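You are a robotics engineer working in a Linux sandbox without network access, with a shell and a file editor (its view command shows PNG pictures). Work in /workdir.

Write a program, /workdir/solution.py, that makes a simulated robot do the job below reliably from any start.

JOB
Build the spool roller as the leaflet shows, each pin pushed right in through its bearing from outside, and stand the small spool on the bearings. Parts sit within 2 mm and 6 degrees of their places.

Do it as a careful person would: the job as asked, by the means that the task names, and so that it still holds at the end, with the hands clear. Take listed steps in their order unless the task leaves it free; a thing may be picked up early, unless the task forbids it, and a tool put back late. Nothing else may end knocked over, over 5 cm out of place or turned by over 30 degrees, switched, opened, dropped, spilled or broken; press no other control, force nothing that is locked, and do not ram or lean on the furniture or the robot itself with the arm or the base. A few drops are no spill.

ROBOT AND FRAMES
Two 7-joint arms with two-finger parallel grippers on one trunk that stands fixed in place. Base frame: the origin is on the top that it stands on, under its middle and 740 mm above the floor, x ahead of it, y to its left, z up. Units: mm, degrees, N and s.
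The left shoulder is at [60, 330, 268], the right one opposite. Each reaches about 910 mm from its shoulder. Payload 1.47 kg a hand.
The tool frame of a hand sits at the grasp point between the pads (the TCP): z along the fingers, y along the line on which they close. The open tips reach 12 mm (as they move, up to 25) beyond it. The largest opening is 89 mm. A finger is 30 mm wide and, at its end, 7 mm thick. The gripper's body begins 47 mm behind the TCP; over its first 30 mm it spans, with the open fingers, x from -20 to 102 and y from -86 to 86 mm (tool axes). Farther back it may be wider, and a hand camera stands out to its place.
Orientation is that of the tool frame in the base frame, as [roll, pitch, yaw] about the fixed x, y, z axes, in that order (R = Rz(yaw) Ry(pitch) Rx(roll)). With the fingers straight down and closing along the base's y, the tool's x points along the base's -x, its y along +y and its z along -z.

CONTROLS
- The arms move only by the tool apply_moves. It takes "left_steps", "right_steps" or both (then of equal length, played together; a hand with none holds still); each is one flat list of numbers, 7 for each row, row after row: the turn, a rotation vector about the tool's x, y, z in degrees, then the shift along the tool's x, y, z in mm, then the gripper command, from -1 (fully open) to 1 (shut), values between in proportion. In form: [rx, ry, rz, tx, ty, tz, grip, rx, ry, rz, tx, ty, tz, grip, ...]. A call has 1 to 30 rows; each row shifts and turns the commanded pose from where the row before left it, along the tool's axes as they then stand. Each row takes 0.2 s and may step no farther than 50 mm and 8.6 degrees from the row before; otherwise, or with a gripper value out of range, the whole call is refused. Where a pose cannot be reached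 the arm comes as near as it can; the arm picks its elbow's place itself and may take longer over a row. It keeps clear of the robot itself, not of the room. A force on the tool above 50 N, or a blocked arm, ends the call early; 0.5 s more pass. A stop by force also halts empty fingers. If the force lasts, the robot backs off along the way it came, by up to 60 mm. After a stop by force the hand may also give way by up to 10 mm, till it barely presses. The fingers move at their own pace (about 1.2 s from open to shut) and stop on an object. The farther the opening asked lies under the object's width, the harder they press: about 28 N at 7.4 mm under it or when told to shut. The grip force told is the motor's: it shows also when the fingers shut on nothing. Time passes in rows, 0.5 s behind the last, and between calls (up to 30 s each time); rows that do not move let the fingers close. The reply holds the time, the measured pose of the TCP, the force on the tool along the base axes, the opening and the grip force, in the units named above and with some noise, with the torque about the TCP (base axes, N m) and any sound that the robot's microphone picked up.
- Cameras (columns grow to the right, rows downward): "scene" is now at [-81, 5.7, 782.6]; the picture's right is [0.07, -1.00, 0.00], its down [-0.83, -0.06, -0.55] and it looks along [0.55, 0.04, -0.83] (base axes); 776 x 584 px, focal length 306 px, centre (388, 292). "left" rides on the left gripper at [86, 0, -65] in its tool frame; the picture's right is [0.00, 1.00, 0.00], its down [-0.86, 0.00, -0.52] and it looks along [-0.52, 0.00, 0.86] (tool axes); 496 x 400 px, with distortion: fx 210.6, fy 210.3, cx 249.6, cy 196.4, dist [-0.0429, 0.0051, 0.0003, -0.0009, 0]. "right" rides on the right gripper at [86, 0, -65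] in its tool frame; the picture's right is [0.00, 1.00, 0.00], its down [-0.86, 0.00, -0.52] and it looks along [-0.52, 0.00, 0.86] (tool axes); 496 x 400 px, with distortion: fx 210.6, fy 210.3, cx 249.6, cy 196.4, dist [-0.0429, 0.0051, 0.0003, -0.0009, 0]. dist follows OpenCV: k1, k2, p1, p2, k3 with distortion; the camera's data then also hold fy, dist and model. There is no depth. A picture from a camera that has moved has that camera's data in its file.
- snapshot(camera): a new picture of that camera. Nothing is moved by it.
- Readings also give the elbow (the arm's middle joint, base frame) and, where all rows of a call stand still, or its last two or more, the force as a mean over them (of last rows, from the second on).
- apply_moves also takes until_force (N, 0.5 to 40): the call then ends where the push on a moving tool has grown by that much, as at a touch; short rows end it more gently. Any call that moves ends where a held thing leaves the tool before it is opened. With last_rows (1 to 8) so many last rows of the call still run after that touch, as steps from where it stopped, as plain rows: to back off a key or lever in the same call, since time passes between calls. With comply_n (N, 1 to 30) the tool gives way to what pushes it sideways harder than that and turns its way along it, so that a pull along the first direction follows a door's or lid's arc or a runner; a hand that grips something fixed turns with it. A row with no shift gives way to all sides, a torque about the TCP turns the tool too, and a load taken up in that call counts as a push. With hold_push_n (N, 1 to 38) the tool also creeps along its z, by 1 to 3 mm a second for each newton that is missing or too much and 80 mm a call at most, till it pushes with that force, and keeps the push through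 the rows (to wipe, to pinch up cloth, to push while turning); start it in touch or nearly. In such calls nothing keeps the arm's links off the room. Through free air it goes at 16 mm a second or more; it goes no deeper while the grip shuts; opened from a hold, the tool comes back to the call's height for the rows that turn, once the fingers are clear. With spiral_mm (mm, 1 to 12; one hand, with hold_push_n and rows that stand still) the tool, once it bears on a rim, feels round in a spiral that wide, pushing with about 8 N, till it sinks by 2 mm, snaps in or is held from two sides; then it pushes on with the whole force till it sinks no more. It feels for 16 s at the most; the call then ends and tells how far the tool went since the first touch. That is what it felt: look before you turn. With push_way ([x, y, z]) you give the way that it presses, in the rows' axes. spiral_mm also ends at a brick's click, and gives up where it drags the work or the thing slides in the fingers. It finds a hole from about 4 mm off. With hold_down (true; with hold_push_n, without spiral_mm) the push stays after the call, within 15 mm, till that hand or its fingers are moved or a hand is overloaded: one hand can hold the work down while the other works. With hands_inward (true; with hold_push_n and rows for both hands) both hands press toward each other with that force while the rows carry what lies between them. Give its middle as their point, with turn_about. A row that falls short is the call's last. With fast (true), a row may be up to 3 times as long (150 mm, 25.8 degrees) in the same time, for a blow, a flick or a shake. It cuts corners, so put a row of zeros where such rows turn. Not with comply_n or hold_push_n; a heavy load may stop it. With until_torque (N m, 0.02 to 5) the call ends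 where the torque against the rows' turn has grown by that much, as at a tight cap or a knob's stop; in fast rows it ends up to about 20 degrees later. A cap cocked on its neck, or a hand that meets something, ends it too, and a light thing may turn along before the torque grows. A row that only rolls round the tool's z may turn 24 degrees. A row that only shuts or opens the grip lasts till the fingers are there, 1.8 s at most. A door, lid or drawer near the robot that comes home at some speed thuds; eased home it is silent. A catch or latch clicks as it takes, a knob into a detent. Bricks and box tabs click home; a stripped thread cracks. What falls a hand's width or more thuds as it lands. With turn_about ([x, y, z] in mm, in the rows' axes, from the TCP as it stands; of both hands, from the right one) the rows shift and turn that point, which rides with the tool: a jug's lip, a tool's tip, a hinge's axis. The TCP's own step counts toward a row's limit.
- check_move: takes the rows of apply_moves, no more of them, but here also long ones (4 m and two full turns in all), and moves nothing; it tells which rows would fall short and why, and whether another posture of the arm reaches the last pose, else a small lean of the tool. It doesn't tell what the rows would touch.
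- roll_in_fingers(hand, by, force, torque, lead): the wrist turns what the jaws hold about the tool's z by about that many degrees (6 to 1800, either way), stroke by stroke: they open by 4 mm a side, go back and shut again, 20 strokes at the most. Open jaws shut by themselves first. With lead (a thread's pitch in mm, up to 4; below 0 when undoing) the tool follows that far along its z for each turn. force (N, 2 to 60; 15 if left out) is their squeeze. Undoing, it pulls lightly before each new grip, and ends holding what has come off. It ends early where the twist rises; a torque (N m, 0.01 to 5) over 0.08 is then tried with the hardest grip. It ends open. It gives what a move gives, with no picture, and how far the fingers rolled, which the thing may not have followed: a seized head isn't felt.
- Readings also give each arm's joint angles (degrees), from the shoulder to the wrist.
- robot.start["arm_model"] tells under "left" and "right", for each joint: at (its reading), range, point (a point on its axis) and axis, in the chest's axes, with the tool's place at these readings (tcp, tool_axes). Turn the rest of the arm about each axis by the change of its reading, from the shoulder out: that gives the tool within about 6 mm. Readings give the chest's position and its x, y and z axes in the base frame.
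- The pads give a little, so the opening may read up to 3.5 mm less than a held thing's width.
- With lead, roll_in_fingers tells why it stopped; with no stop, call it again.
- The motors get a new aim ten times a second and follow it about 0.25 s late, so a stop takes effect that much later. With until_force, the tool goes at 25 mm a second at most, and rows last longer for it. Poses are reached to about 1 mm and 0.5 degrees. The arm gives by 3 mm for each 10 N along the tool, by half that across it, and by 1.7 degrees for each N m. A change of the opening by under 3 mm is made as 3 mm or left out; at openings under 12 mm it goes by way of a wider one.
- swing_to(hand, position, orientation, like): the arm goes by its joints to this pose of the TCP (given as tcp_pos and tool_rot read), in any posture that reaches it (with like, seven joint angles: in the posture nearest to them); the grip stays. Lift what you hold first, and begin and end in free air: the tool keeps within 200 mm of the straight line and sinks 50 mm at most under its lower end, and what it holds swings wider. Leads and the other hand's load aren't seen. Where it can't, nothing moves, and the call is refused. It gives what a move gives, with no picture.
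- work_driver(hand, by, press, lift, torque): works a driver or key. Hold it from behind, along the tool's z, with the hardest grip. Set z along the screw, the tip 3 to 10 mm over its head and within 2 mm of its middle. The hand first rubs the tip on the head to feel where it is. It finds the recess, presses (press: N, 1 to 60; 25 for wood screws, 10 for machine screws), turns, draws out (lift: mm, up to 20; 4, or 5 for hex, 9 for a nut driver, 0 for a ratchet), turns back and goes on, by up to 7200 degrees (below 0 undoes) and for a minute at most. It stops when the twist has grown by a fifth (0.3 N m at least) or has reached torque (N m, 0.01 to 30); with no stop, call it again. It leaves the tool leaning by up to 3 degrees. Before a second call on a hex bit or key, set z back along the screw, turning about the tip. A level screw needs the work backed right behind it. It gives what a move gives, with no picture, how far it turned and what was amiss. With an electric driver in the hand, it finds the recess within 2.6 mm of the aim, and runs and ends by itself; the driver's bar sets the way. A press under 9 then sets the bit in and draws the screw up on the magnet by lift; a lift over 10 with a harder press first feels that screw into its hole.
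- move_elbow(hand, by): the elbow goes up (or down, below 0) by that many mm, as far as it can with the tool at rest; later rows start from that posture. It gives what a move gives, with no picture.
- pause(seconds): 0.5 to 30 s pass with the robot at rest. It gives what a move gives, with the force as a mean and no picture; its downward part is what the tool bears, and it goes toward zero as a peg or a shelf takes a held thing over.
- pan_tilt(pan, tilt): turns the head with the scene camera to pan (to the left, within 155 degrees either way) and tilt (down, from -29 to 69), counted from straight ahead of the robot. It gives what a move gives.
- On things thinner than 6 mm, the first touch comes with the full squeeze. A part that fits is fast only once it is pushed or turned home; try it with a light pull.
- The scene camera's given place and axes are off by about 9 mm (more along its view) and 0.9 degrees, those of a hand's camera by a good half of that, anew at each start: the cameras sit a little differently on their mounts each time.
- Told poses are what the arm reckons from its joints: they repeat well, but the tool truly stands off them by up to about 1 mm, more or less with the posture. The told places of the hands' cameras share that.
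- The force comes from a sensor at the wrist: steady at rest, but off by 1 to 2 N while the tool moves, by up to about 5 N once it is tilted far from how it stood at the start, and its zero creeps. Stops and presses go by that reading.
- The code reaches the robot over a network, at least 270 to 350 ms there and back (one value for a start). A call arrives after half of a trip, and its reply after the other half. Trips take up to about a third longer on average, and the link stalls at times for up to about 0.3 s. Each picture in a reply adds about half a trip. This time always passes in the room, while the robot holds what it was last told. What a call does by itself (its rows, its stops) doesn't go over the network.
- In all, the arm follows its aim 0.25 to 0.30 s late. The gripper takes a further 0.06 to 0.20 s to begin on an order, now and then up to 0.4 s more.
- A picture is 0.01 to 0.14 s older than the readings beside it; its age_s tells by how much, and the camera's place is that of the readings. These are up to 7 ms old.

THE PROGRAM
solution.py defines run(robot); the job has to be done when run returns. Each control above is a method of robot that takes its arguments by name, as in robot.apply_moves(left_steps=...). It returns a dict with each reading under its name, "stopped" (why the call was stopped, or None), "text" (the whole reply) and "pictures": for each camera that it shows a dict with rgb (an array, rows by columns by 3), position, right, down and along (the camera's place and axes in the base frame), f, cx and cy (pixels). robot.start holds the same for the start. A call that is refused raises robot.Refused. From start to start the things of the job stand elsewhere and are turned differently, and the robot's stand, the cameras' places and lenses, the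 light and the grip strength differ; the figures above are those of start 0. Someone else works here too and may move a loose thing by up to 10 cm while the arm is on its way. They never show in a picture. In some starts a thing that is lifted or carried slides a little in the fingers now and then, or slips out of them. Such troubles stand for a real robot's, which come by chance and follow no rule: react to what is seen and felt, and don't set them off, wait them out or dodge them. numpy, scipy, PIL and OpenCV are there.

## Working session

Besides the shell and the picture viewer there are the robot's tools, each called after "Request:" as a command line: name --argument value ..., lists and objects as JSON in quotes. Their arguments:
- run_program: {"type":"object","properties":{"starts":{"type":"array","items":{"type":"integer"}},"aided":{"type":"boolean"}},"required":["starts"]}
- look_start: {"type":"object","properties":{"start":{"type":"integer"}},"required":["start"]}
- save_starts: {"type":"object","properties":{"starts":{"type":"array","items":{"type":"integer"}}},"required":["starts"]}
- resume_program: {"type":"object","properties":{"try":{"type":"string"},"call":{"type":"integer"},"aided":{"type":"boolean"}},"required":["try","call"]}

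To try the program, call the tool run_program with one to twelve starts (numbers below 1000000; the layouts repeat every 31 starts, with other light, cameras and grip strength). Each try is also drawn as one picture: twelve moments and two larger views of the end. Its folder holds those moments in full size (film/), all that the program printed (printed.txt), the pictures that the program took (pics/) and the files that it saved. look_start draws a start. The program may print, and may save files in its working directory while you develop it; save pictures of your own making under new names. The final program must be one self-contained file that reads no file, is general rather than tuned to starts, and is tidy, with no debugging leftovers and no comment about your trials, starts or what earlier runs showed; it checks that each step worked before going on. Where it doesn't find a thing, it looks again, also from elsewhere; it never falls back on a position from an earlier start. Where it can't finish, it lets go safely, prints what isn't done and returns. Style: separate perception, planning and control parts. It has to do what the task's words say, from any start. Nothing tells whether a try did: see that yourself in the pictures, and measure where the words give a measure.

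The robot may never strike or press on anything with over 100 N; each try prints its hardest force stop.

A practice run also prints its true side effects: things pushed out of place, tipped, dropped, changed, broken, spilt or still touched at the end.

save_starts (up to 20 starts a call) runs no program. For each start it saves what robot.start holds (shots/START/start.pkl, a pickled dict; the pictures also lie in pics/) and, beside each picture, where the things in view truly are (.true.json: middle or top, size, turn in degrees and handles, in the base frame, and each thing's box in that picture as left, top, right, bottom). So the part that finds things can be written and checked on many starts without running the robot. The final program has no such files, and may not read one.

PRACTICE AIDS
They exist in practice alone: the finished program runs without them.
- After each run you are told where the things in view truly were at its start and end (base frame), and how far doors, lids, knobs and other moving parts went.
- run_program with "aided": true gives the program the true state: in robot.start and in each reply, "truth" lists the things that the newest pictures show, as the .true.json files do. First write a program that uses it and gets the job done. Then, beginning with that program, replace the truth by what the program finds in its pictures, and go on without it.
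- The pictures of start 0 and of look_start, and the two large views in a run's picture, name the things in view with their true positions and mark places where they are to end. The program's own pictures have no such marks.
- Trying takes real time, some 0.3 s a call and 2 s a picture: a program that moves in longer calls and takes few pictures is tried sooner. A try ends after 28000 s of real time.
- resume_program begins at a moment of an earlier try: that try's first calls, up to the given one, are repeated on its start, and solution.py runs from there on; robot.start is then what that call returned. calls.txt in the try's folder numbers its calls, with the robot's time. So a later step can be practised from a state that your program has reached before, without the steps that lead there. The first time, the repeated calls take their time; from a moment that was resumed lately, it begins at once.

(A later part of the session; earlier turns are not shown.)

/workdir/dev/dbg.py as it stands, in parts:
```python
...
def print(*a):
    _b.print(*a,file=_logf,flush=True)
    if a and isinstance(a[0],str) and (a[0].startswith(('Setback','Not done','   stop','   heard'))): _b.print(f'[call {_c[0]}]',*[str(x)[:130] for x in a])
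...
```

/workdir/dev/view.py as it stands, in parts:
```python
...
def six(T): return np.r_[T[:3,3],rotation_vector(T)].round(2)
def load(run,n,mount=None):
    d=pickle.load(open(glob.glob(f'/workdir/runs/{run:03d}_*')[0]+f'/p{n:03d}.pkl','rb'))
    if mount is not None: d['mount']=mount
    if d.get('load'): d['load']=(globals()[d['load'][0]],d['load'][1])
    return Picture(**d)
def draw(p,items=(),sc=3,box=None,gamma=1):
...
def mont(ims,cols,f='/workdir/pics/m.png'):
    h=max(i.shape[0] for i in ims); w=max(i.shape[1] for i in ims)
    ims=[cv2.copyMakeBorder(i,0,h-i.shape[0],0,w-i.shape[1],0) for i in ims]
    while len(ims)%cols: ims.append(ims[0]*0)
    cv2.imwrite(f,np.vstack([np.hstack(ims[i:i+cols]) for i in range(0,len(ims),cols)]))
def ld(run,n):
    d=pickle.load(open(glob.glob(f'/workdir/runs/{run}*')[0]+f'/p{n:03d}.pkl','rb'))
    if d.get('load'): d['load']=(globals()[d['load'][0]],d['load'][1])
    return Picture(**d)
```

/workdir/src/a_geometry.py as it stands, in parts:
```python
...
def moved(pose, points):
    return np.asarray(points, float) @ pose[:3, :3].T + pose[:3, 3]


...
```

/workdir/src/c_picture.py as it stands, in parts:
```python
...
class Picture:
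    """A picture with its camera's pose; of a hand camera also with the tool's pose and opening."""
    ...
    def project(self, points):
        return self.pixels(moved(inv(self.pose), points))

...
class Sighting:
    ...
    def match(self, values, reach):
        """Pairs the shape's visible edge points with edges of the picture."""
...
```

Request:
resume_program --try "030_start10" --call 194

```text
start 10: the program ran to its end; ended at 335 s after 0 calls; force stops 0; side effects: sr base is still touched; sr pin2 is still touched; picture: runs/031_start10/film.png
truly, at the start (base frame, mm): roller base middle [454.0, 76.0, 22.0], turned 75.0 degrees; skate bearing middle [156.0, -134.0, 21.0], turned 50.0 degrees; axle pin middle [228.0, -196.0, 11.0], turned 50.0 degrees; skate bearing middle [192.0, -92.0, 21.0], turned 50.0 degrees; axle pin middle [265.0, -153.0, 11.0], turned 50.0 degrees; skate bearing middle [229.0, -49.0, 21.0], turned 50.0 degrees; axle pin middle [293.0, -104.0, 11.0], turned 50.0 degrees; skate bearing middle [265.0, -6.0, 21.0], turned 50.0 degrees; axle pin middle [330.0, -62.0, 11.0], turned 50.0 degrees; small spool middle [607.0, 245.0, 76.0], turned 31.0 degrees; leaflet middle [254.0, 271.0, 133.0], turned 48.0 degrees; roller parts tray middle [249.0, -103.0, 9.0], turned 50.0 degrees; small spool tray middle [607.0, 245.0, 8.0], turned 31.0 degrees
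truly, at the end (base frame, mm): roller base middle [425.0, 44.0, 22.0], turned 2.0 degrees; skate bearing middle [464.0, 67.0, 25.0], turned -178.0 degrees; axle pin middle [228.0, -196.0, 11.0], turned 50.0 degrees; skate bearing middle [466.0, 24.0, 25.0], turned -178.0 degrees; axle pin middle [265.0, -153.0, 11.0], turned 50.0 degrees; skate bearing middle [384.0, 64.0, 25.0], turned 2.0 degrees; axle pin middle [386.0, 15.0, 26.0], turned 2.0 degrees; skate bearing middle [386.0, 23.0, 26.0], turned 2.0 degrees; axle pin middle [330.0, -62.0, 11.0], turned 50.0 degrees; small spool middle [607.0, 245.0, 76.0], turned 31.0 degrees; roller parts tray middle [249.0, -103.0, 9.0], turned 50.0 degrees; leaflet middle [254.0, 271.0, 133.0], turned 48.0 degrees; small spool tray middle [607.0, 245.0, 8.0], turned 31.0 degrees
['left_tcp_pos: [383.3, 96.5, 43.0]', 'left_ft_force: [-2.8, 22.7, 3.5]', 'left_mean force: [-2.93, 22.59, 3.49]', 'left_gripper_force: 22.0', 'left_joint angles: [26.9, 5.3, 6.5, 148.9, 49.2, 21.5, 80.0]', 'right_tcp_pos: [385.1, -23.2, 46.3]', 'right_ft_force: [1.4, -21.9, 2.4]', 'right_mean force: [1.39, -21.86, 2.42]', 'right_gripper_force: 21.8', 'right_joint angles: [31.0, 11.5, 10.5, 140.1, 20.5, 21.8, 114.4]', "left joints allow a turn about the tool's z of: [260.0, -90.0]", "right joints allow a turn about the tool's z of: [70.0, -350.0]", 'chest position: [0.1, -0.1, 268.0]']
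```

```bash
cd /workdir && grep -v "teal in slot\|pocket\|\] press " runs/030_start9/log.txt | cut -c1-150 | grep -A22 "fit_pin \[(1, 1)\] t 589" | grep -v "route\|standout"; grep -A14 "call 213" runs/030_start10/log.txt | grep "pin\|TRAY"; cat > dev/v2.py <<'EOF'
exec(open('/workdir/dev/view.py').read())
ims=[]
for a in sys.argv[1:]:
    run,n,*box=a.split(':');p=ld(run,int(n))
    if box:
        box=[int(x) for x in box[0].split(',')];ims.append(draw(p,sc=496//(box[2]-box[0]) or 1,box=box))
    else: ims.append(p.rgb[...,::-1].copy())
mont(ims,min(len(ims),3))
EOF
python dev/v2.py 030_start9:46 030_start9:47 030_start9:49:170,200,330,330 030_start9:44:170,200,330,330 030_start10:32 030_start10:33
```

```text
== fit_pin [(1, 1)] t 589.9 call 333
   [p48] BASE_KIND 0.86 0.87 [469.28  22.24   0.43   0.06  -0.12   1.82]
   [p49] BASE_KIND 0.89 0.84 [468.83  21.33  -0.17  -0.01  -0.01   1.66]
   [p49] held pin 0.78 [ 0.73 -0.54 -0.62 -0.    4.58  0.1 ]
   [p49] pin in 0 0 22.27 [22.5  -0.33 -0.49 -0.29  0.31  0.  ] [-0.31 -0.19 -0.1 ]
   [p50] BASE_KIND 0.88 0.83 [468.92  20.32  -0.2   -0.01  -0.02   1.41]
   [p50] held pin 0.74 [ 0.65 -0.53 -0.52  0.    4.47  0.15]
   [p50] pin in 0 1.50 16.45 [18.55  0.52 -2.54  0.12 -0.39 -0.04] [-0.53 -1.39  1.5 ]
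   [p51] BASE_KIND 0.87 0.81 [468.74  21.27  -0.14  -0.05   0.08   2.28]
   [p51] held pin 0.77 [ 0.77 -0.53 -0.63 -0.    4.03  0.2 ]
   [p51] pin in 0 -1.50 22.40 [20.58  0.84  1.21  0.12  0.15 -0.27] [-0.12 -0.5  -0.1 ]
   [p52] BASE_KIND 0.87 0.84 [469.03  18.83   0.02  -0.06   0.03   1.64]
   [p52] held pin 0.75 [ 0.84 -0.51 -0.69 -0.    3.97  0.25]
   [p52] pin in 1.50 0 21.62 [22.73  1.73 -0.49 -0.33 -0.34  0.18] [-0.41 -0.49 -0.5 ]
   [p53] BASE_KIND 0.88 0.83 [469.09  18.44  -0.03  -0.05   0.04   1.48]
   [p53] held pin 0.76 [ 0.82 -0.53 -0.65 -0.    4.01  0.19]
   [p53] pin in -1.50 0 22.24 [22.49 -1.55  0.66  0.06  0.15  0.03] [-0.11 -0.3  -0.7 ]
Setback: the pin does not go into its hole.
== recover [] t 658.5 call 375
== inspect [] t 658.5 call 375
   [p35] TRAY_KIND 0.98 0.97 [ 248.73 -103.44    0.39   -0.06    0.16   49.55]
   [p35] pin 0.89 [ 260.92 -150.79   11.5     0.      0.    -38.87]
   [p35] pin 0.89 [ 224.44 -193.24   11.5     0.      0.    -41.13]
   [p35] pin 0.89 [259.27 -69.23  11.5    0.     0.   152.06]
== fetch_pin [] t 378.1 call 220
```

View /workdir/pics/m.png

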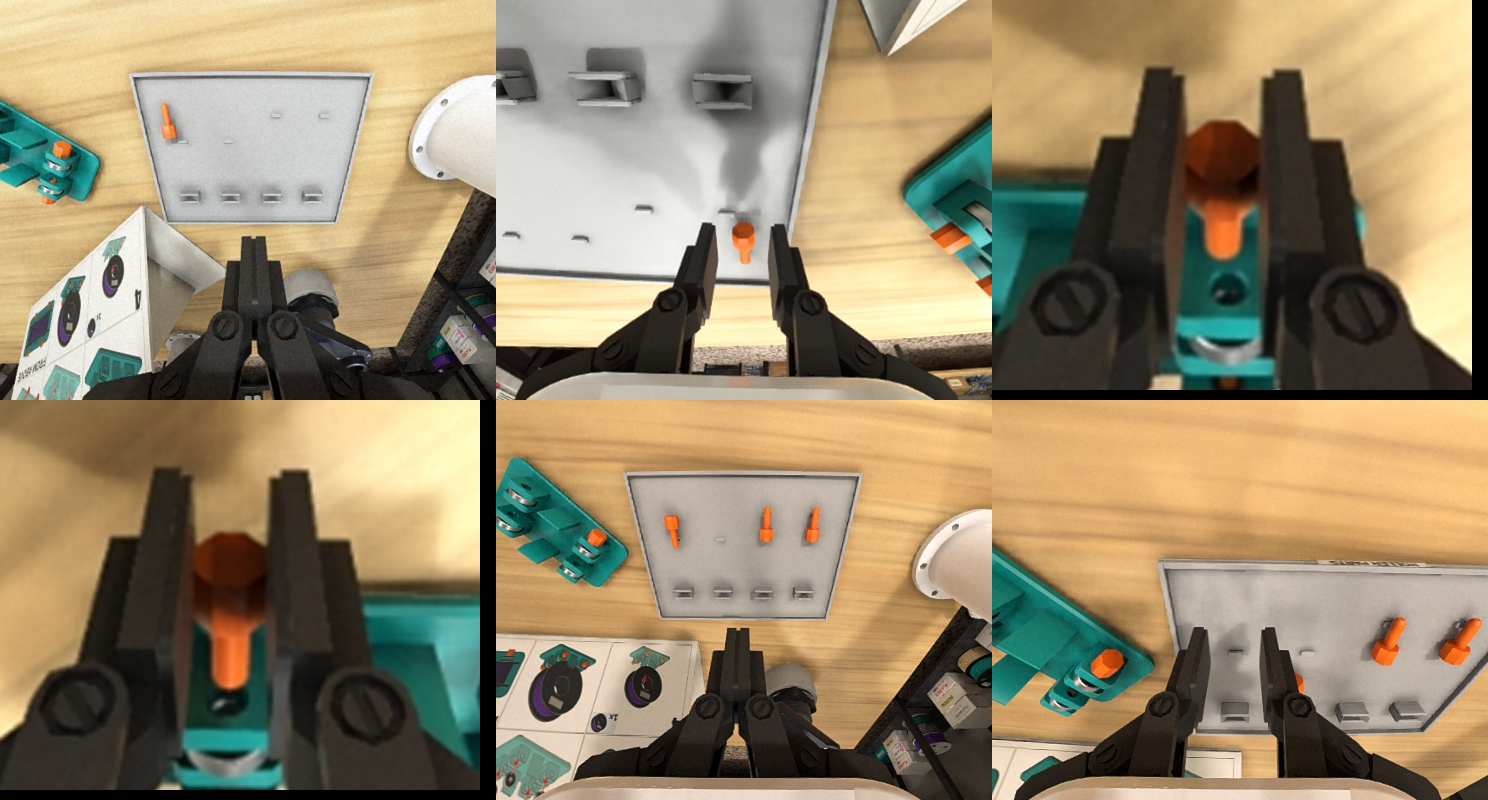

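```bash
cd /workdir && cat > dev/h1.py <<'EOF'
exec(open('/workdir/dev/view.py').read())
import re
H=[]
for d in sorted(glob.glob('runs/030_*')):
    for l in open(d+'/log.txt'):
        m=re.match(r'\s+\[p(\d+)\] held pin',l)
        if m: H.append((d[5:]+'/',int(m.group(1))))
def ldd(r,n): return ld(r.rstrip('/')+'/../'+r.rstrip('/'),n) if 0 else ldx(r,n)
def ldx(r,n):
    d=pickle.load(open(f'/workdir/runs/{r}/p{n:03d}.pkl','rb'))
    if d.get('load'): d['load']=(globals()[d['load'][0]],d['load'][1])
    return Picture(**d)
if __name__=='__main__':
  ims=[]
  for r,n in H[::6][:8]:
    p=ldx(r,n);T=p.tool@p.load[1];c=p.project(moved(T,[[4,0,0]]))[0]
    box=[c[0]-20,c[1]-34,c[0]+20,c[1]+34]
    ims+=[draw(p,[],8,box,0.7),draw(p,[(PIN,T)],8,box,0.7)]
    print(r,n,six(p.load[1]))
  mont(ims[:12],6)
EOF
sed -i "s#def ld(run,n):#def ld(run,n):\n    if glob.glob(f'/workdir/runs/{run}'): run=glob.escape(run)+'/.'#" dev/view.py; python dev/h1.py
```

```text
030_start1/ 29 [ -17.25   -0.11   19.33    0.08 -179.9    -0.  ]
030_start10/ 43 [ -17.26    0.51   19.     -0.13 -180.     -0.16]
030_start12/ 49 [ -16.8    -0.46   19.19   -0.12 -179.7     0.16]
030_start14/ 36 [ -17.13   -0.44   19.99   -0.07 -179.7     0.31]
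030_start2/ 46 [-16.52  -0.66  19.64  -0.26 179.8    0.31]
030_start6/ 50 [-16.97   0.27  19.47  -0.16 179.9   -0.  ]
030_start8/ 30 [-17.57  -0.02  19.58  -0.01 179.6   -0.16]
030_start9/ 44 [ -17.18   -0.06   19.83   -0.66 -179.9     0.47]
```

View /workdir/pics/m.png

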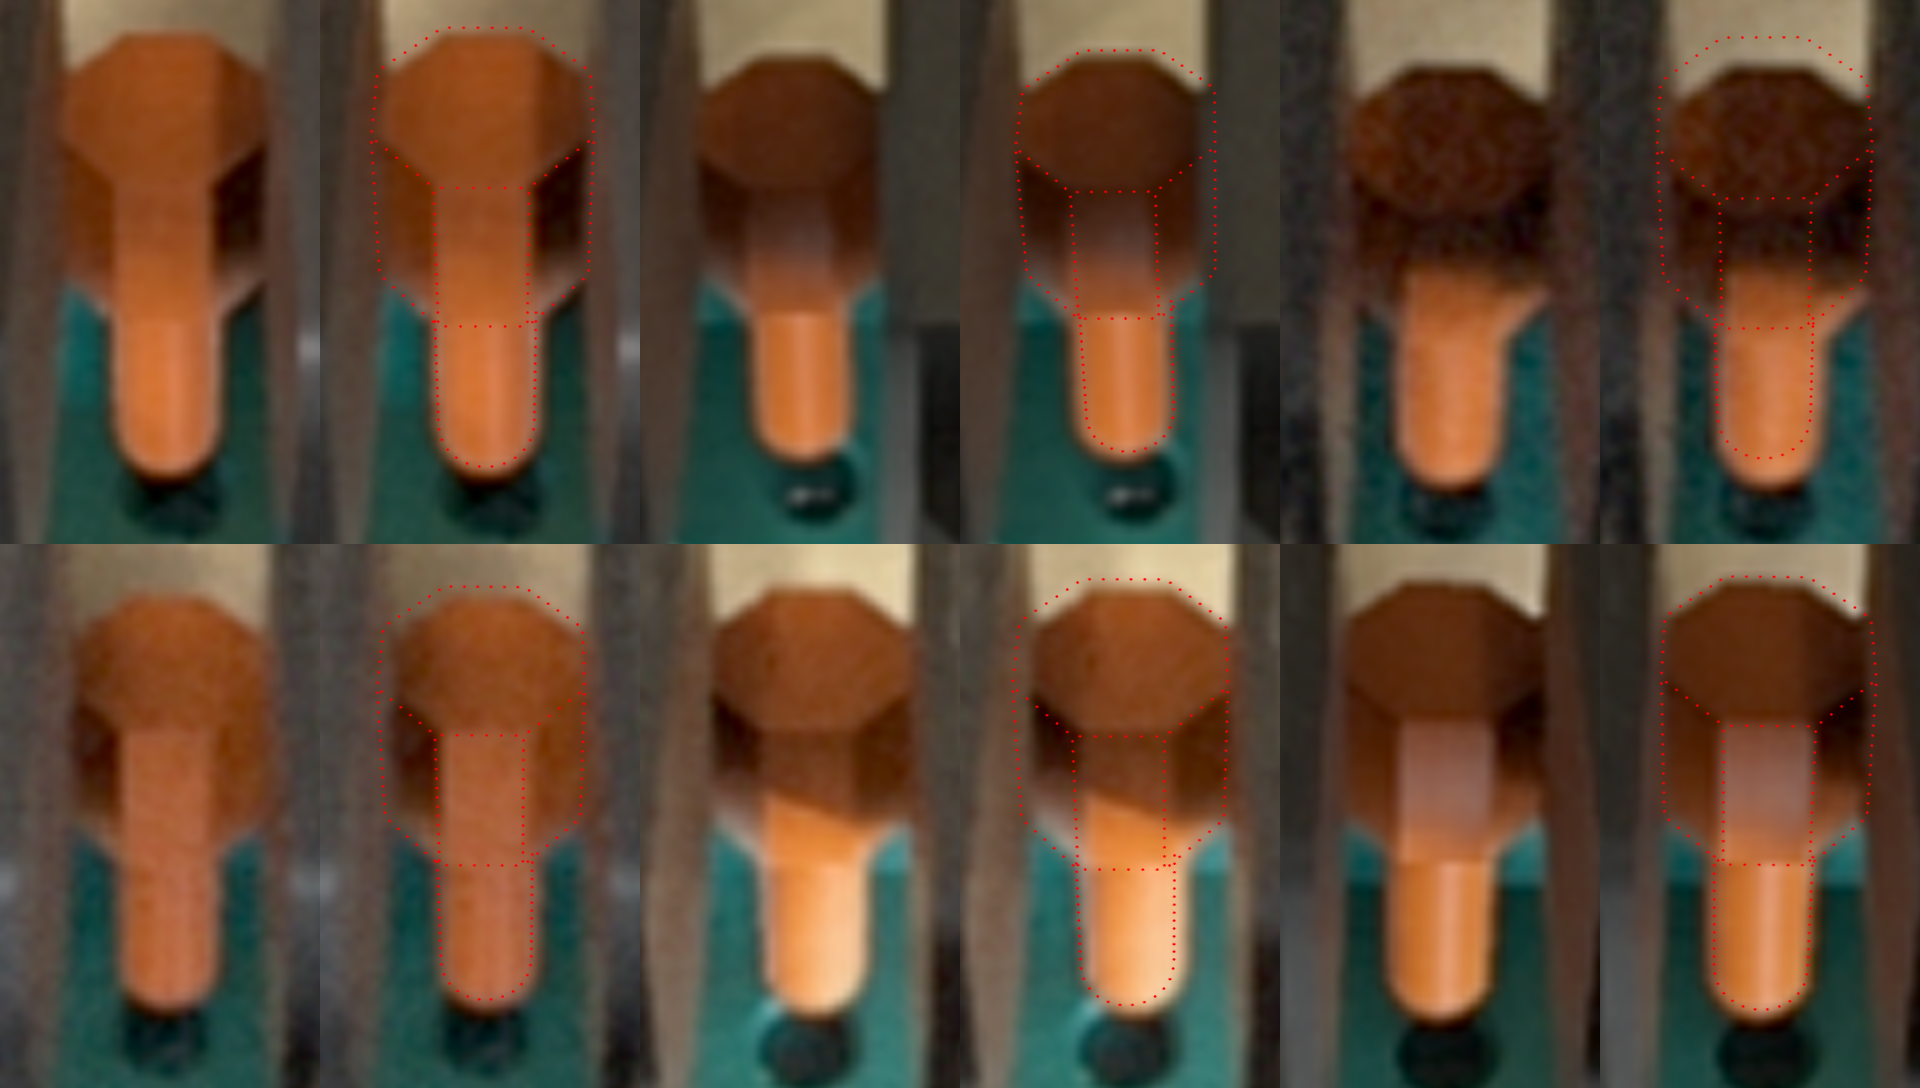

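```bash
cd /workdir; ls; wc -l src/*.py dev/dbg.py; cat dev/mk.sh; cat dev/dbg.py; cat src/a_geometry.py src/b_models.py
```

```text
bak
dev
pics
runs
shots
solution.py
src
start0
tab.py
  158 src/a_geometry.py
  122 src/b_models.py
  186 src/c_picture.py
  298 src/d_find.py
  264 src/e_plan.py
  189 src/f_control.py
  431 src/g_job.py
   51 dev/dbg.py
 1699 total
cd /workdir; cat src/[a-z]_*.py dev/dbg.py $1 > solution.py; python -c "import ast;ast.parse(open(\"solution.py\").read())"
import pickle as _pk,sys,linecache
np.set_printoptions(precision=2,suppress=True,linewidth=170)
_n=[0]
import builtins as _b
_logf=open('log.txt','w')
def print(*a):
    _b.print(*a,file=_logf,flush=True)
    if a and isinstance(a[0],str) and (a[0].startswith(('Setback','Not done','   stop','   heard'))): _b.print(f'[call {_c[0]}]',*[str(x)[:130] for x in a])
def _wrap_look():
    old=Picture.__init__
    def init(self,data,tool=None,opening=None,mount=None,load=None):
        old(self,data,tool,opening,mount,load)
        _n[0]+=1; self.n=_n[0]
        if mount is CAMERA_MOUNT and sys._getframe(1).f_lineno and 'camera_mount' in linecache.getline(sys._getframe(1).f_code.co_filename,sys._getframe(1).f_lineno): _n[0]-=1; return
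        if SAVE: _pk.dump(dict(data=data,tool=tool,opening=opening,mount=mount,load=None if load is None else ([k for k in ('PIN','SPOOL','BEARING') if globals()[k] is load[0]][0],load[1])),open(f'p{_n[0]:03d}.pkl','wb'))
    Picture.__init__=init
SAVE=True
_wrap_look()
def six(T): return np.r_[T[:3,3],rotation_vector(T)].round(2)
def truths(reply):
    T={}
    for t in reply.get('truth',[]): T.setdefault(t['name'],[]).append(t)
    return T

def LOG(*a):
    def f(x):
        if isinstance(x,np.ndarray): return str(six(x) if x.shape==(4,4) else x.round(2))
        if isinstance(x,(float,np.floating)): return f'{x:.2f}'
        if isinstance(x,Kind): return [k for k,v in globals().items() if v is x and k.endswith('KIND')][0]
        return str(x)
    print(f'   [p{_n[0]}]',*map(f,a))

def _trace():
    for name in ('inspect','move_base','fetch_bearing','fit_bearing','fetch_pin','fit_pin','press_again','fetch_spool','stand_spool','survey','recover'):
        def make(name,old):
            def f(self,*a,**k):
                print('==',name,[x for x in a if isinstance(x,(tuple,list))],'t',self.link.reply['time_s'],'call',_c[0]);return old(self,*a,**k)
            return f
        if hasattr(Job,name): setattr(Job,name,make(name,getattr(Job,name)))
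    oc,os_=Link.call,Link.snapshot
    def call(self,*a,**k):
        _c[0]+=1;r=oc(self,*a,**k)
        if r and 'on the row' not in r: print('   stop',_c[0],r)
        for l in self.reply['text'].split('\n'):
            if 'sound' in l.lower() or 'heard' in l: print('   heard',_c[0],l[:150])
        return r
    def snap(self,c):
        r=os_(self,c);_c[0]+=1;return r
    Link.call,Link.snapshot=call,snap
_c=[0]
_trace()
"""Builds the spool roller: four bearings into the forks, four pins through them, the spool on top.

Parts of this file: geometry, part models, perception, planning, control, the job.
Lengths are mm, angles degrees, forces N; a pose is a 4 x 4 matrix in the robot's base frame.
"""
import itertools
from contextlib import contextmanager
from functools import cached_property

import cv2
import numpy as np
from numpy.linalg import inv, norm
from scipy.spatial.transform import Rotation


# ======================================================================================
# Geometry
# ======================================================================================

def frame(position=(0, 0, 0), rotation=None):
    pose = np.eye(4)
    pose[:3, 3] = position
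    if rotation is not None:
        pose[:3, :3] = rotation
    return pose


def shift(x=0.0, y=0.0, z=0.0):
    return frame((x, y, z))


def turn(axis, angle):
    return frame(rotation=Rotation.from_euler(axis, angle, degrees=True).as_matrix())


def twist(six):
    """The pose given by a shift and a rotation vector."""
    return frame(six[:3], Rotation.from_rotvec(six[3:], degrees=True).as_matrix())


def rotation_vector(pose):
    return Rotation.from_matrix(pose[:3, :3]).as_rotvec(degrees=True)


def upright(x, y, yaw, z=0.0):
    return shift(x, y, z) @ turn('z', yaw)


def heading(pose):
    return float(np.degrees(np.arctan2(pose[1, 0], pose[0, 0])))


def wrap(angle, period=360.0):
    return (angle + period / 2) % period - period / 2


def moved(pose, points):
    return np.asarray(points, float) @ pose[:3, :3].T + pose[:3, 3]


def apart(a, b):
    """How far two poses stand from each other."""
    return float(norm(a[:3, 3] - b[:3, 3]))


def unit(vectors):
    return vectors / np.maximum(norm(vectors, axis=-1, keepdims=True), 1e-9)


FINGERS_DOWN = turn('x', 180)


class Shape:
    """A union of convex solids, with the edges by which it is recognised in a picture."""

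    def __init__(self):
        self.normals, self.offsets, self.first_plane = np.zeros((0, 3)), np.zeros(0), []
        self.edges, self.corners = np.zeros((0, 4, 3)), []

    def loft(self, a, b, edges='abs'):
        """Adds the solid between two rings; edges picks those of ring a, ring b and the sides."""
        middle = (a.mean(0) + b.mean(0)) / 2
        next_a, next_b = np.roll(a, -1, 0), np.roll(b, -1, 0)

        def outward(normal, point):
            return unit(normal) * np.sign(((point - middle) * normal).sum(-1, keepdims=True))

        sides = outward(np.cross(next_b - a, b - next_a), (a + b) / 2)
        cap_a = outward(np.cross(a - a.mean(0), next_a - a.mean(0)).sum(0), a[0])
        cap_b = outward(np.cross(b - b.mean(0), next_b - b.mean(0)).sum(0), b[0])
        self.first_plane.append(len(self.normals))
        self.normals = np.vstack([self.normals, cap_a, cap_b, sides])
        self.offsets = np.r_[self.offsets, cap_a @ a[0], cap_b @ b[0], (sides * a).sum(1)]
        self.corners.append(np.vstack([a, b]))
        kinds = {'a': (a, next_a, cap_a, sides), 'b': (b, next_b, cap_b, sides),
                 's': (a, b, np.roll(sides, 1, 0), sides)}
        for kind in edges:
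            self.edges = np.vstack([self.edges, np.stack(np.broadcast_arrays(*kinds[kind]), 1)])
        return self

    def prism(self, outline, axis, start, end, edges='abs', mirror=(1, 1, 1)):
        return self.loft(ring(outline, axis, start) * mirror, ring(outline, axis, end) * mirror, edges)

    def box(self, xs, ys, zs, edges='abs'):
        return self.prism(rectangle(xs, ys), 2, zs[0], zs[1], edges)

    def mark(self, loop, normal):
        """Adds a closed line on a face, such as the rim of a hole."""
        line = np.broadcast_arrays(loop, np.roll(loop, -1, 0), np.array(normal, float), np.zeros(3))
        self.edges = np.vstack([self.edges, np.stack(line, 1)])
        return self

    def hides(self, eye, points):
        """Which points the shape hides from the eye."""
        rate = (points - eye) @ self.normals.T
        reach = (self.offsets - 0.12 - self.normals @ eye) / np.where(abs(rate) < 1e-9, 1e-9, rate)
        enter = np.maximum.reduceat(np.where(rate < 0, reach, -1e9), self.first_plane, axis=1)
        leave = np.minimum.reduceat(np.where(rate >= 0, reach, 1e9), self.first_plane, axis=1)
        return ((enter < leave) & (enter < 1) & (leave > 0)).any(1)

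    def edge_points(self, eye, spacing, outline_only=False):
        """Points on the edges that the eye sees, and the edges' directions there."""
        a, b, face0, face1 = self.edges.transpose(1, 0, 2)
        front0, front1 = ((eye - a) * face0).sum(1) > 0, ((eye - a) * face1).sum(1) > 0
        crease = front0 & front1 & ((face0 * face1).sum(1) < 0.8)
        used = np.flatnonzero((front0 != front1) | crease)
        counts = np.maximum(1, np.round(norm(b - a, axis=1)[used] / spacing)).astype(int)
        index = np.repeat(used, counts)
        share = np.concatenate([[]] + [(np.arange(n) + 0.5) / n for n in counts])
        points = a[index] + share[:, None] * (b - a)[index]
        outward = (face0 + face1)[index]
        if outline_only:
            sight = unit(points - eye)
            aside = unit(outward - sight * (outward * sight).sum(1, keepdims=True))
            seen = ~self.hides(eye, eye + 3 * (points + 0.5 * aside - eye))
        else:
            seen = ~self.hides(eye, points + 0.25 * outward)
        return points[seen], unit(b - a)[index][seen]


def arc(x, y, radius, start, end, count):
    angles = np.radians(np.linspace(start, end, count))
    return list(zip(x + radius * np.cos(angles), y + radius * np.sin(angles)))


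def circle(x, y, radius, count, phase=0.0):
    return arc(x, y, radius, phase, phase + 360 - 360 / count, count)


def rectangle(xs, ys):
    return [(xs[0], ys[0]), (xs[1], ys[0]), (xs[1], ys[1]), (xs[0], ys[1])]


def ring(outline, axis, level):
    """A flat outline set at a level along an axis."""
    return np.insert(np.array(outline, float), axis, level, axis=1)


# ======================================================================================
# Part models
# ======================================================================================
# Roller base: origin on the table under its middle, x along its length, y along the pins.
FORK_X, SLOT_Y, FORK_FACE_Y = 40.0, 21.0, 33.0
CHEEK_TOP, AXLE_Z, TAB_TOP = 33.8, 26.0, 44.0
FORKS = list(itertools.product((-1, 1), (-1, 1)))
# Bearing: origin in its middle, y along its axis.
BEARING_RADIUS, BEARING_WIDTH, BEARING_REST_Z = 11.0, 7.0, 21.0
# Pin: origin on its axis where head and shaft meet, x toward the tip.
HEAD_LENGTH, HEAD_WIDTH, SHAFT_LENGTH, PIN_REST_Z = 14.0, 15.0, 24.0, 11.5
# Spool: origin in its middle, y along its axis.
SPOOL_RADIUS, SPOOL_WIDTH, SPOOL_REST_Z = 70.0, 46.0, 75.5
SPOOL_SEATED_Z = AXLE_Z + np.sqrt((SPOOL_RADIUS + BEARING_RADIUS) ** 2 - FORK_X ** 2)
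# Parts tray: origin on the table under its middle, x along the rows, y toward the bearings' pockets.
TRAY_FLOOR, TRAY_RIM = 4.0, 9.0
POCKETS = [shift(x, 50, BEARING_REST_Z) for x in (84, 28, -28, -84)]
# Gripper, in the tool frame.
FULL_OPENING, FINGER_HALF_WIDTH = 89.0, 15.0
CAMERA_MOUNT = frame((86, 0, -65), Rotation.from_euler('xyz', (-31.15, 0, 90), degrees=True).as_matrix())


def base_shape():
    plate = [point for k, (sx, sy) in enumerate(((1, 1), (-1, 1), (-1, -1), (1, -1)))
             for point in arc(sx * 62.8, sy * 30.8, 12.2, 90 * k, 90 * k + 90, 6)]
    shape = Shape().prism(plate, 2, 6.2, 7.0, 'b')
    cheek = ([(27.2, 7), (52.85, 7)] + arc(48.85, CHEEK_TOP - 4, 4, 0, 90, 5)
             + arc(31.2, CHEEK_TOP - 4, 4, 90, 180, 5))
    for sx, sy in FORKS:
        mirror = (sx, sy, 1)
        shape.prism(cheek, 1, 9, 17, mirror=mirror).prism(cheek, 1, 25.1, 32.9, mirror=mirror)
        shape.prism(rectangle((27.2, 52.85), (7, 22.9)), 1, 16.5, 25.6, 's', mirror)
    tab = [(24.6, 7), (31.05, 7), (31.05, TAB_TOP), (28.8, TAB_TOP), (24.6, 36.2)]
    for sy in (-1, 1):
        shape.prism(tab, 0, -12, 12, mirror=(1, sy, 1))
    return shape


def bearing_shape():
    shape = Shape().prism(circle(0, 0, BEARING_RADIUS, 32), 1, -BEARING_WIDTH / 2, BEARING_WIDTH / 2)
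    for side, seal_rim in itertools.product((-1, 1), (6.0, 9.6)):
        shape.mark(ring(circle(0, 0, seal_rim, 24), 1, side * BEARING_WIDTH / 2), (0, side, 0))
    return shape


def pocketed_bearing_shape():
    shape = bearing_shape()
    for side in (-1, 1):
        shape.box((-13, 13), (side * 4, side * 7), (TRAY_FLOOR - BEARING_REST_Z, -3.3), 'b')
        shape.box((side * 11.5, side * 14.5), (-4, 4), (TRAY_FLOOR - BEARING_REST_Z, -3.3), 'b')
    return shape


def pin_shape():
    shaft = circle(0, 0, 3.8, 24)
    shape = Shape().prism(circle(0, 0, 8.0, 8, 22.5), 0, 0.2 - HEAD_LENGTH, 0)
    shape.prism(shaft, 0, -0.5, SHAFT_LENGTH - 2.35, 'bs')
    return shape.loft(ring(shaft, 0, SHAFT_LENGTH - 2.35), ring(circle(0, 0, 2, 24), 0, SHAFT_LENGTH), 'bs')


def spool_shape():
    shape = Shape().prism(circle(0, 0, 58.4, 48), 1, -18.7, 18.7)
    for side in (-1, 1):
        shape.prism(circle(0, 0, SPOOL_RADIUS, 60), 1, side * 19, side * SPOOL_WIDTH / 2)
    return shape


def tray_shape():
    shape = Shape().box((-130, 130), (-100, 100), (0, TRAY_FLOOR), '')
    for side in (-1, 1):
        shape.box((-130, 130), (side * 96, side * 100), (0, TRAY_RIM), 'ab')
        shape.box((side * 126, side * 130), (-100, 100), (0, TRAY_RIM), 'ab')
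    return shape.mark(ring(rectangle((-125.8, 125.8), (-95.8, 95.8)), 2, TRAY_FLOOR), (0, 0, 1))


def leaflet_shape():
    shape = Shape().prism([(-96.5, 0), (-92, 0), (55, 263), (52, 265)], 0, -210, 210)
    shape.box((-210, 210), (-94, 96.5), (0, 2), 'b')
    for x in (-140, 140):
        shape.prism([(-93, 0), (96, 0), (15, 235)], 0, x - 1, x + 1, '')
    return shape


def tip_reach(opening):
    """How far the finger tips reach beyond the TCP; they swing on links as they open."""
    return -31.3 + float(np.sqrt(54.85 ** 2 - (opening / 2 - 8.9) ** 2))


def finger_shape(opening):
    inner, tip, shape = opening / 2 + 0.2, tip_reach(opening), Shape()
    for side in (-1, 1):
        shape.box((-14.75, 14.75), (side * inner, side * (inner + 7)), (tip - 32, tip), 'bs')
        shape.box((-7.8, 7.8), (side * (inner + 6), side * (inner + 13.6)), (tip - 32, tip - 10.4), 'bs')
    return shape


def gripper_screen(opening, margin):
    """All of the gripper that stands in its own camera's view, grown by a margin."""
    inner, tip, shape = opening / 2 - margin, tip_reach(opening) + margin, Shape()
    for side in (-1, 1):
        shape.box((-15 - margin, 15 + margin), (side * inner, side * (inner + 7 + 2 * margin)), (-60, tip))
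        shape.box((-8 - margin, 8 + margin), (side * inner, side * (inner + 14 + 2 * margin)), (-60, tip - 10))
    links = [(side * (inner + out), z) for side, order in ((1, 1), (-1, -1))
             for out, z in ((20, tip - 38), (50, -44), (50, -62))[::order]]
    return shape.prism(links, 0, -16, 16).box((-40, 40), (-52, 52), (-62, -43))


BASE, BEARING, PIN, SPOOL = base_shape(), bearing_shape(), pin_shape(), spool_shape()
TRAY, LEAFLET, POCKETED_BEARING = tray_shape(), leaflet_shape(), pocketed_bearing_shape()
PIN_HALO = Shape().box((-HEAD_LENGTH - 4, SHAFT_LENGTH + 4), (-12, 12), (-10, 10))


def bearing_seat(fork):
    """A bearing's place in a fork, in the base's frame."""
    return shift(fork[0] * FORK_X, fork[1] * SLOT_Y, AXLE_Z)


def pin_seat(fork):
    """A pin's place in a fork, in the base's frame."""
    return upright(fork[0] * FORK_X, fork[1] * FORK_FACE_Y, -90 * fork[1], AXLE_Z)
```

```bash
cd /workdir; cat src/c_picture.py
```

```text
# ======================================================================================
# Perception: pictures and model fitting
# ======================================================================================

WOOD_TINT = (0.15, 0.32)


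def before_camera(corners, near=15.0):
    """The corners of that part of a convex solid which lies in front of the camera."""
    if corners[:, 2].min() > near:
        return corners
    front, behind = corners[corners[:, 2] > near][:, None], corners[corners[:, 2] <= near]
    cuts = front + (behind - front) * (front[..., 2:] - near) / (front[..., 2:] - behind[:, 2:])
    return np.vstack([front[:, 0], cuts.reshape(-1, 3)])


class Picture:
    """A picture with its camera's pose; of a hand camera also with the tool's pose and opening."""

    def __init__(self, data, tool=None, opening=None, mount=None, load=None):
        self.rgb, self.tool, self.opening, self.load = data['rgb'], tool, opening, load
        self.smooth = cv2.GaussianBlur(self.rgb.astype(np.float32), (0, 0), 0.6)
        self.size = np.array(self.rgb.shape[1::-1])
        self.focal = np.array([data['f'], data.get('fy', data['f'])])
        self.centre = np.array([data['cx'], data['cy']]) - 0.5
        self.lens = np.array(data.get('dist', np.zeros(5)), float)
        if tool is None:
            self.pose = frame(data['position'], np.array([data['right'], data['down'], data['along']]).T)
        else:
            self.pose = tool @ mount

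    def pixels(self, points):
        """Where points given in the camera's frame show."""
        x, y = np.moveaxis(points[..., :2] / np.maximum(points[..., 2:], 1.0), -1, 0)
        k1, k2, p1, p2, k3 = self.lens
        r2 = x * x + y * y
        near = np.minimum(r2, 4.0)
        gain = 1 + near * (k1 + near * (k2 + near * k3))
        bent = np.stack([x * gain + 2 * p1 * x * y + p2 * (r2 + 2 * x * x),
                         y * gain + 2 * p2 * x * y + p1 * (r2 + 2 * y * y)], -1)
        return np.clip(bent * self.focal + self.centre, -5000, 5000)

    def project(self, points):
        return self.pixels(moved(inv(self.pose), points))

    def on_level(self, pixels, z):
        """The points at height z that show at these pixels."""
        flat = ((np.asarray(pixels, float) - self.centre) / self.focal).reshape(-1, 1, 2)
        flat = cv2.undistortPoints(flat, np.eye(3), self.lens).reshape(-1, 2)
        rays = np.c_[flat, np.ones(len(flat))] @ self.pose[:3, :3].T
        return self.pose[:3, 3] + rays * ((z - self.pose[2, 3]) / np.minimum(rays[:, 2:], -1e-3))

    def holds(self, pixels, border=4):
        return ((pixels >= border) & (pixels < self.size - 1 - border)).all(-1)

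    def sample(self, image, pixels, smooth=cv2.INTER_LINEAR):
        return cv2.remap(image, pixels.astype(np.float32), None, smooth, borderMode=cv2.BORDER_REPLICATE)

    def silhouette(self, shape, pose):
        mask, view = np.zeros(self.rgb.shape[:2], np.uint8), inv(self.pose) @ pose
        solids = [before_camera(moved(view, solid)) for solid in shape.corners]
        corners = np.round(self.pixels(np.vstack(solids)) * 8).astype(np.int32)
        for solid in np.split(corners, np.cumsum([len(solid) for solid in solids[:-1]], dtype=int)):
            if len(solid):
                cv2.fillConvexPoly(mask, cv2.convexHull(solid), 1, shift=3)
        return mask.view(bool)

    def screens(self, margin=1.5):
        """What of the hand and its load stands in the view, as (shape, pose) pairs."""
        if self.tool is None:
            return []
        load = [] if self.load is None else [(self.load[0], self.tool @ self.load[1])]
        return [(gripper_screen(self.opening, margin), self.tool)] + load

    def free_of(self, screens=()):
        """The pixels that neither the hand nor these (shape, pose) pairs cover."""
        mask = np.ones(self.rgb.shape[:2], bool)
        for screen in self.screens() + list(screens):
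            mask &= ~self.silhouette(*screen)
        return mask

    @cached_property
    def colours(self):
        """Masks of the colours that matter, judged against the table's wood to undo a colour cast."""
        red, green, blue = np.moveaxis(np.log(self.smooth + 8), 2, 0)
        redness, yellowness, light = red - green, green - blue, self.smooth.max(2)
        wood = (redness > -0.02) & (redness < 0.3) & (yellowness > 0.18) & (yellowness < 0.6) & (light > 70)
        glaring = (light > 215) & (redness > 0.17) & (redness > 0.7 * yellowness)
        orange = ((redness > 0.34) | glaring) & (yellowness > 0.18) & (light > 65)
        if wood.sum() > 2000:
            redness = redness + np.clip(WOOD_TINT[0] - np.median(redness[wood]), -0.05, 0.05)
            yellowness = yellowness + np.clip(WOOD_TINT[1] - np.median(yellowness[wood]), -0.05, 0.05)
            light = light / np.median(light[wood])
        else:
            light = light / 180
        return {'teal': (redness < -0.28) & (abs(yellowness) < 0.35),
                'orange': orange,
                'purple': (yellowness < -0.35) & (redness > 0.1) & (blue > red),
                'grey': (yellowness < 0.085) & (yellowness > -0.3) & (abs(redness) < 0.2) & (light > 0.3),
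                'cream': (yellowness >= 0.085) & (yellowness <= 0.2) & (abs(redness) < 0.2) & (light > 0.3),
                'black': (light < 0.36) & (redness > -0.25),
                'wood': (abs(redness - 0.14) < 0.18) & (yellowness > 0.2) & (light > 0.3) & ~orange}

    def mask(self, names):
        return np.any([self.colours[name] for name in names.split()], 0)

    def find_edges(self, pixels, normals, reach):
        """Along each normal, the offset to the likeliest edge, and that edge's strength."""
        offsets = np.arange(-reach - 1, reach + 1.01, 0.5)
        lines = pixels[:, None] + offsets[None, :, None] * normals[:, None]
        along = normals[:, None, ::-1] * (-1, 1)
        profile = sum(self.sample(self.smooth, lines + k * along, cv2.INTER_CUBIC) for k in (-1, 0, 1)) / 3
        slope, offsets = norm(profile[:, 2:] - profile[:, :-2], axis=2), offsets[1:-1]
        peak = (slope[:, 1:-1] >= slope[:, 2:]) & (slope[:, 1:-1] > slope[:, :-2])
        merit = peak * np.sqrt(slope[:, 1:-1]) * np.exp(-(offsets[1:-1] / reach) ** 2)
        rows, best = np.arange(len(pixels)), merit.argmax(1) + 1
        before, top, after = slope[rows, best - 1], slope[rows, best], slope[rows, best + 1]
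        fine = 0.25 * (before - after) / np.minimum(before - 2 * top + after, -1e-6)
        return offsets[best] + fine, top * (merit.max(1) > 0)


class Sighting:
    """A shape in a picture; place gives its pose in the camera's frame from the fitted values."""

    def __init__(self, picture, shape, place, screens=(), spacing=1.0, outline_only=False):
        self.picture, self.shape, self.place = picture, shape, place
        self.screens, self.spacing, self.outline_only = screens, spacing, outline_only
        self.expected, self.support = 0, 0.0

    def match(self, values, reach):
        """Pairs the shape's visible edge points with edges of the picture."""
        picture, pose = self.picture, self.place(values)
        points, ways = self.shape.edge_points(inv(pose)[:3, 3], self.spacing, self.outline_only)
        pixels = picture.pixels(moved(pose, points))
        normals = unit(picture.pixels(moved(pose, points + 0.1 * ways)) - pixels)[:, ::-1] * (1, -1)
        seen = picture.holds(pixels)
        for screen, screen_pose in self.screens:
            camera = inv(screen_pose) @ picture.pose
            seen &= ~screen.hides(camera[:3, 3], moved(camera @ pose, points))
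        self.points, self.normals, self.expected = points[seen], normals[seen], int(seen.sum())
        self.targets, self.weights = pixels[seen], np.zeros(self.expected)
        if self.expected:
            offsets, strength = picture.find_edges(self.targets, self.normals, reach)
            self.targets = self.targets + offsets[:, None] * self.normals
            self.weights = np.minimum(strength / 20, 1) * (strength > 4)

    def misfit(self, values):
        pixels = self.picture.pixels(moved(self.place(values), self.points))
        return ((pixels - self.targets) * self.normals).sum(1)


def fit_edges(sightings, spread, reaches):
    """The values, around zero with the given spread, that lay the shapes on the pictures' edges."""
    spread = np.array(spread, float)
    free, values = np.flatnonzero(spread), np.zeros(len(spread))
    prior = 0.5 / spread[free] ** 2

    def misfit(at):
        return np.concatenate([sighting.misfit(at) for sighting in sightings])

    for reach in reaches:
        for sighting in sightings:
            sighting.match(values, reach)
        weights, error = np.concatenate([s.weights for s in sightings]), misfit(values)
        slopes = np.stack([misfit(values + 0.01 * np.eye(len(values))[k]) - error for k in free], 1) / 0.01
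        step = np.zeros(len(free))
        for _ in range(10):
            trust = weights / (1 + ((error + slopes @ step) / max(0.35, reach / 4)) ** 2) ** 1.5
            step = -np.linalg.solve(slopes.T @ (slopes * trust[:, None]) + np.diag(prior),
                                    slopes.T @ (trust * error) + prior * values[free])
        values[free] += step
    for sighting in sightings:
        on_edge = (abs(sighting.misfit(values)) < 0.8) & (sighting.weights > 0)
        sighting.support = on_edge.sum() / max(sighting.expected, 1)
    return values


def fit_pose(picture, shape, guess, spread, reaches, screens=None, spacing=1.0):
    """A shape's pose near a guess, and the share of its edges that the picture bears out."""
    start = inv(picture.pose) @ guess
    sighting = Sighting(picture, shape, lambda v: start @ twist(v),
                        picture.screens() if screens is None else screens, spacing)
    pose = guess @ twist(fit_edges([sighting], spread, reaches))
    return pose, (sighting.support if sighting.expected >= 25 else 0.0)
```

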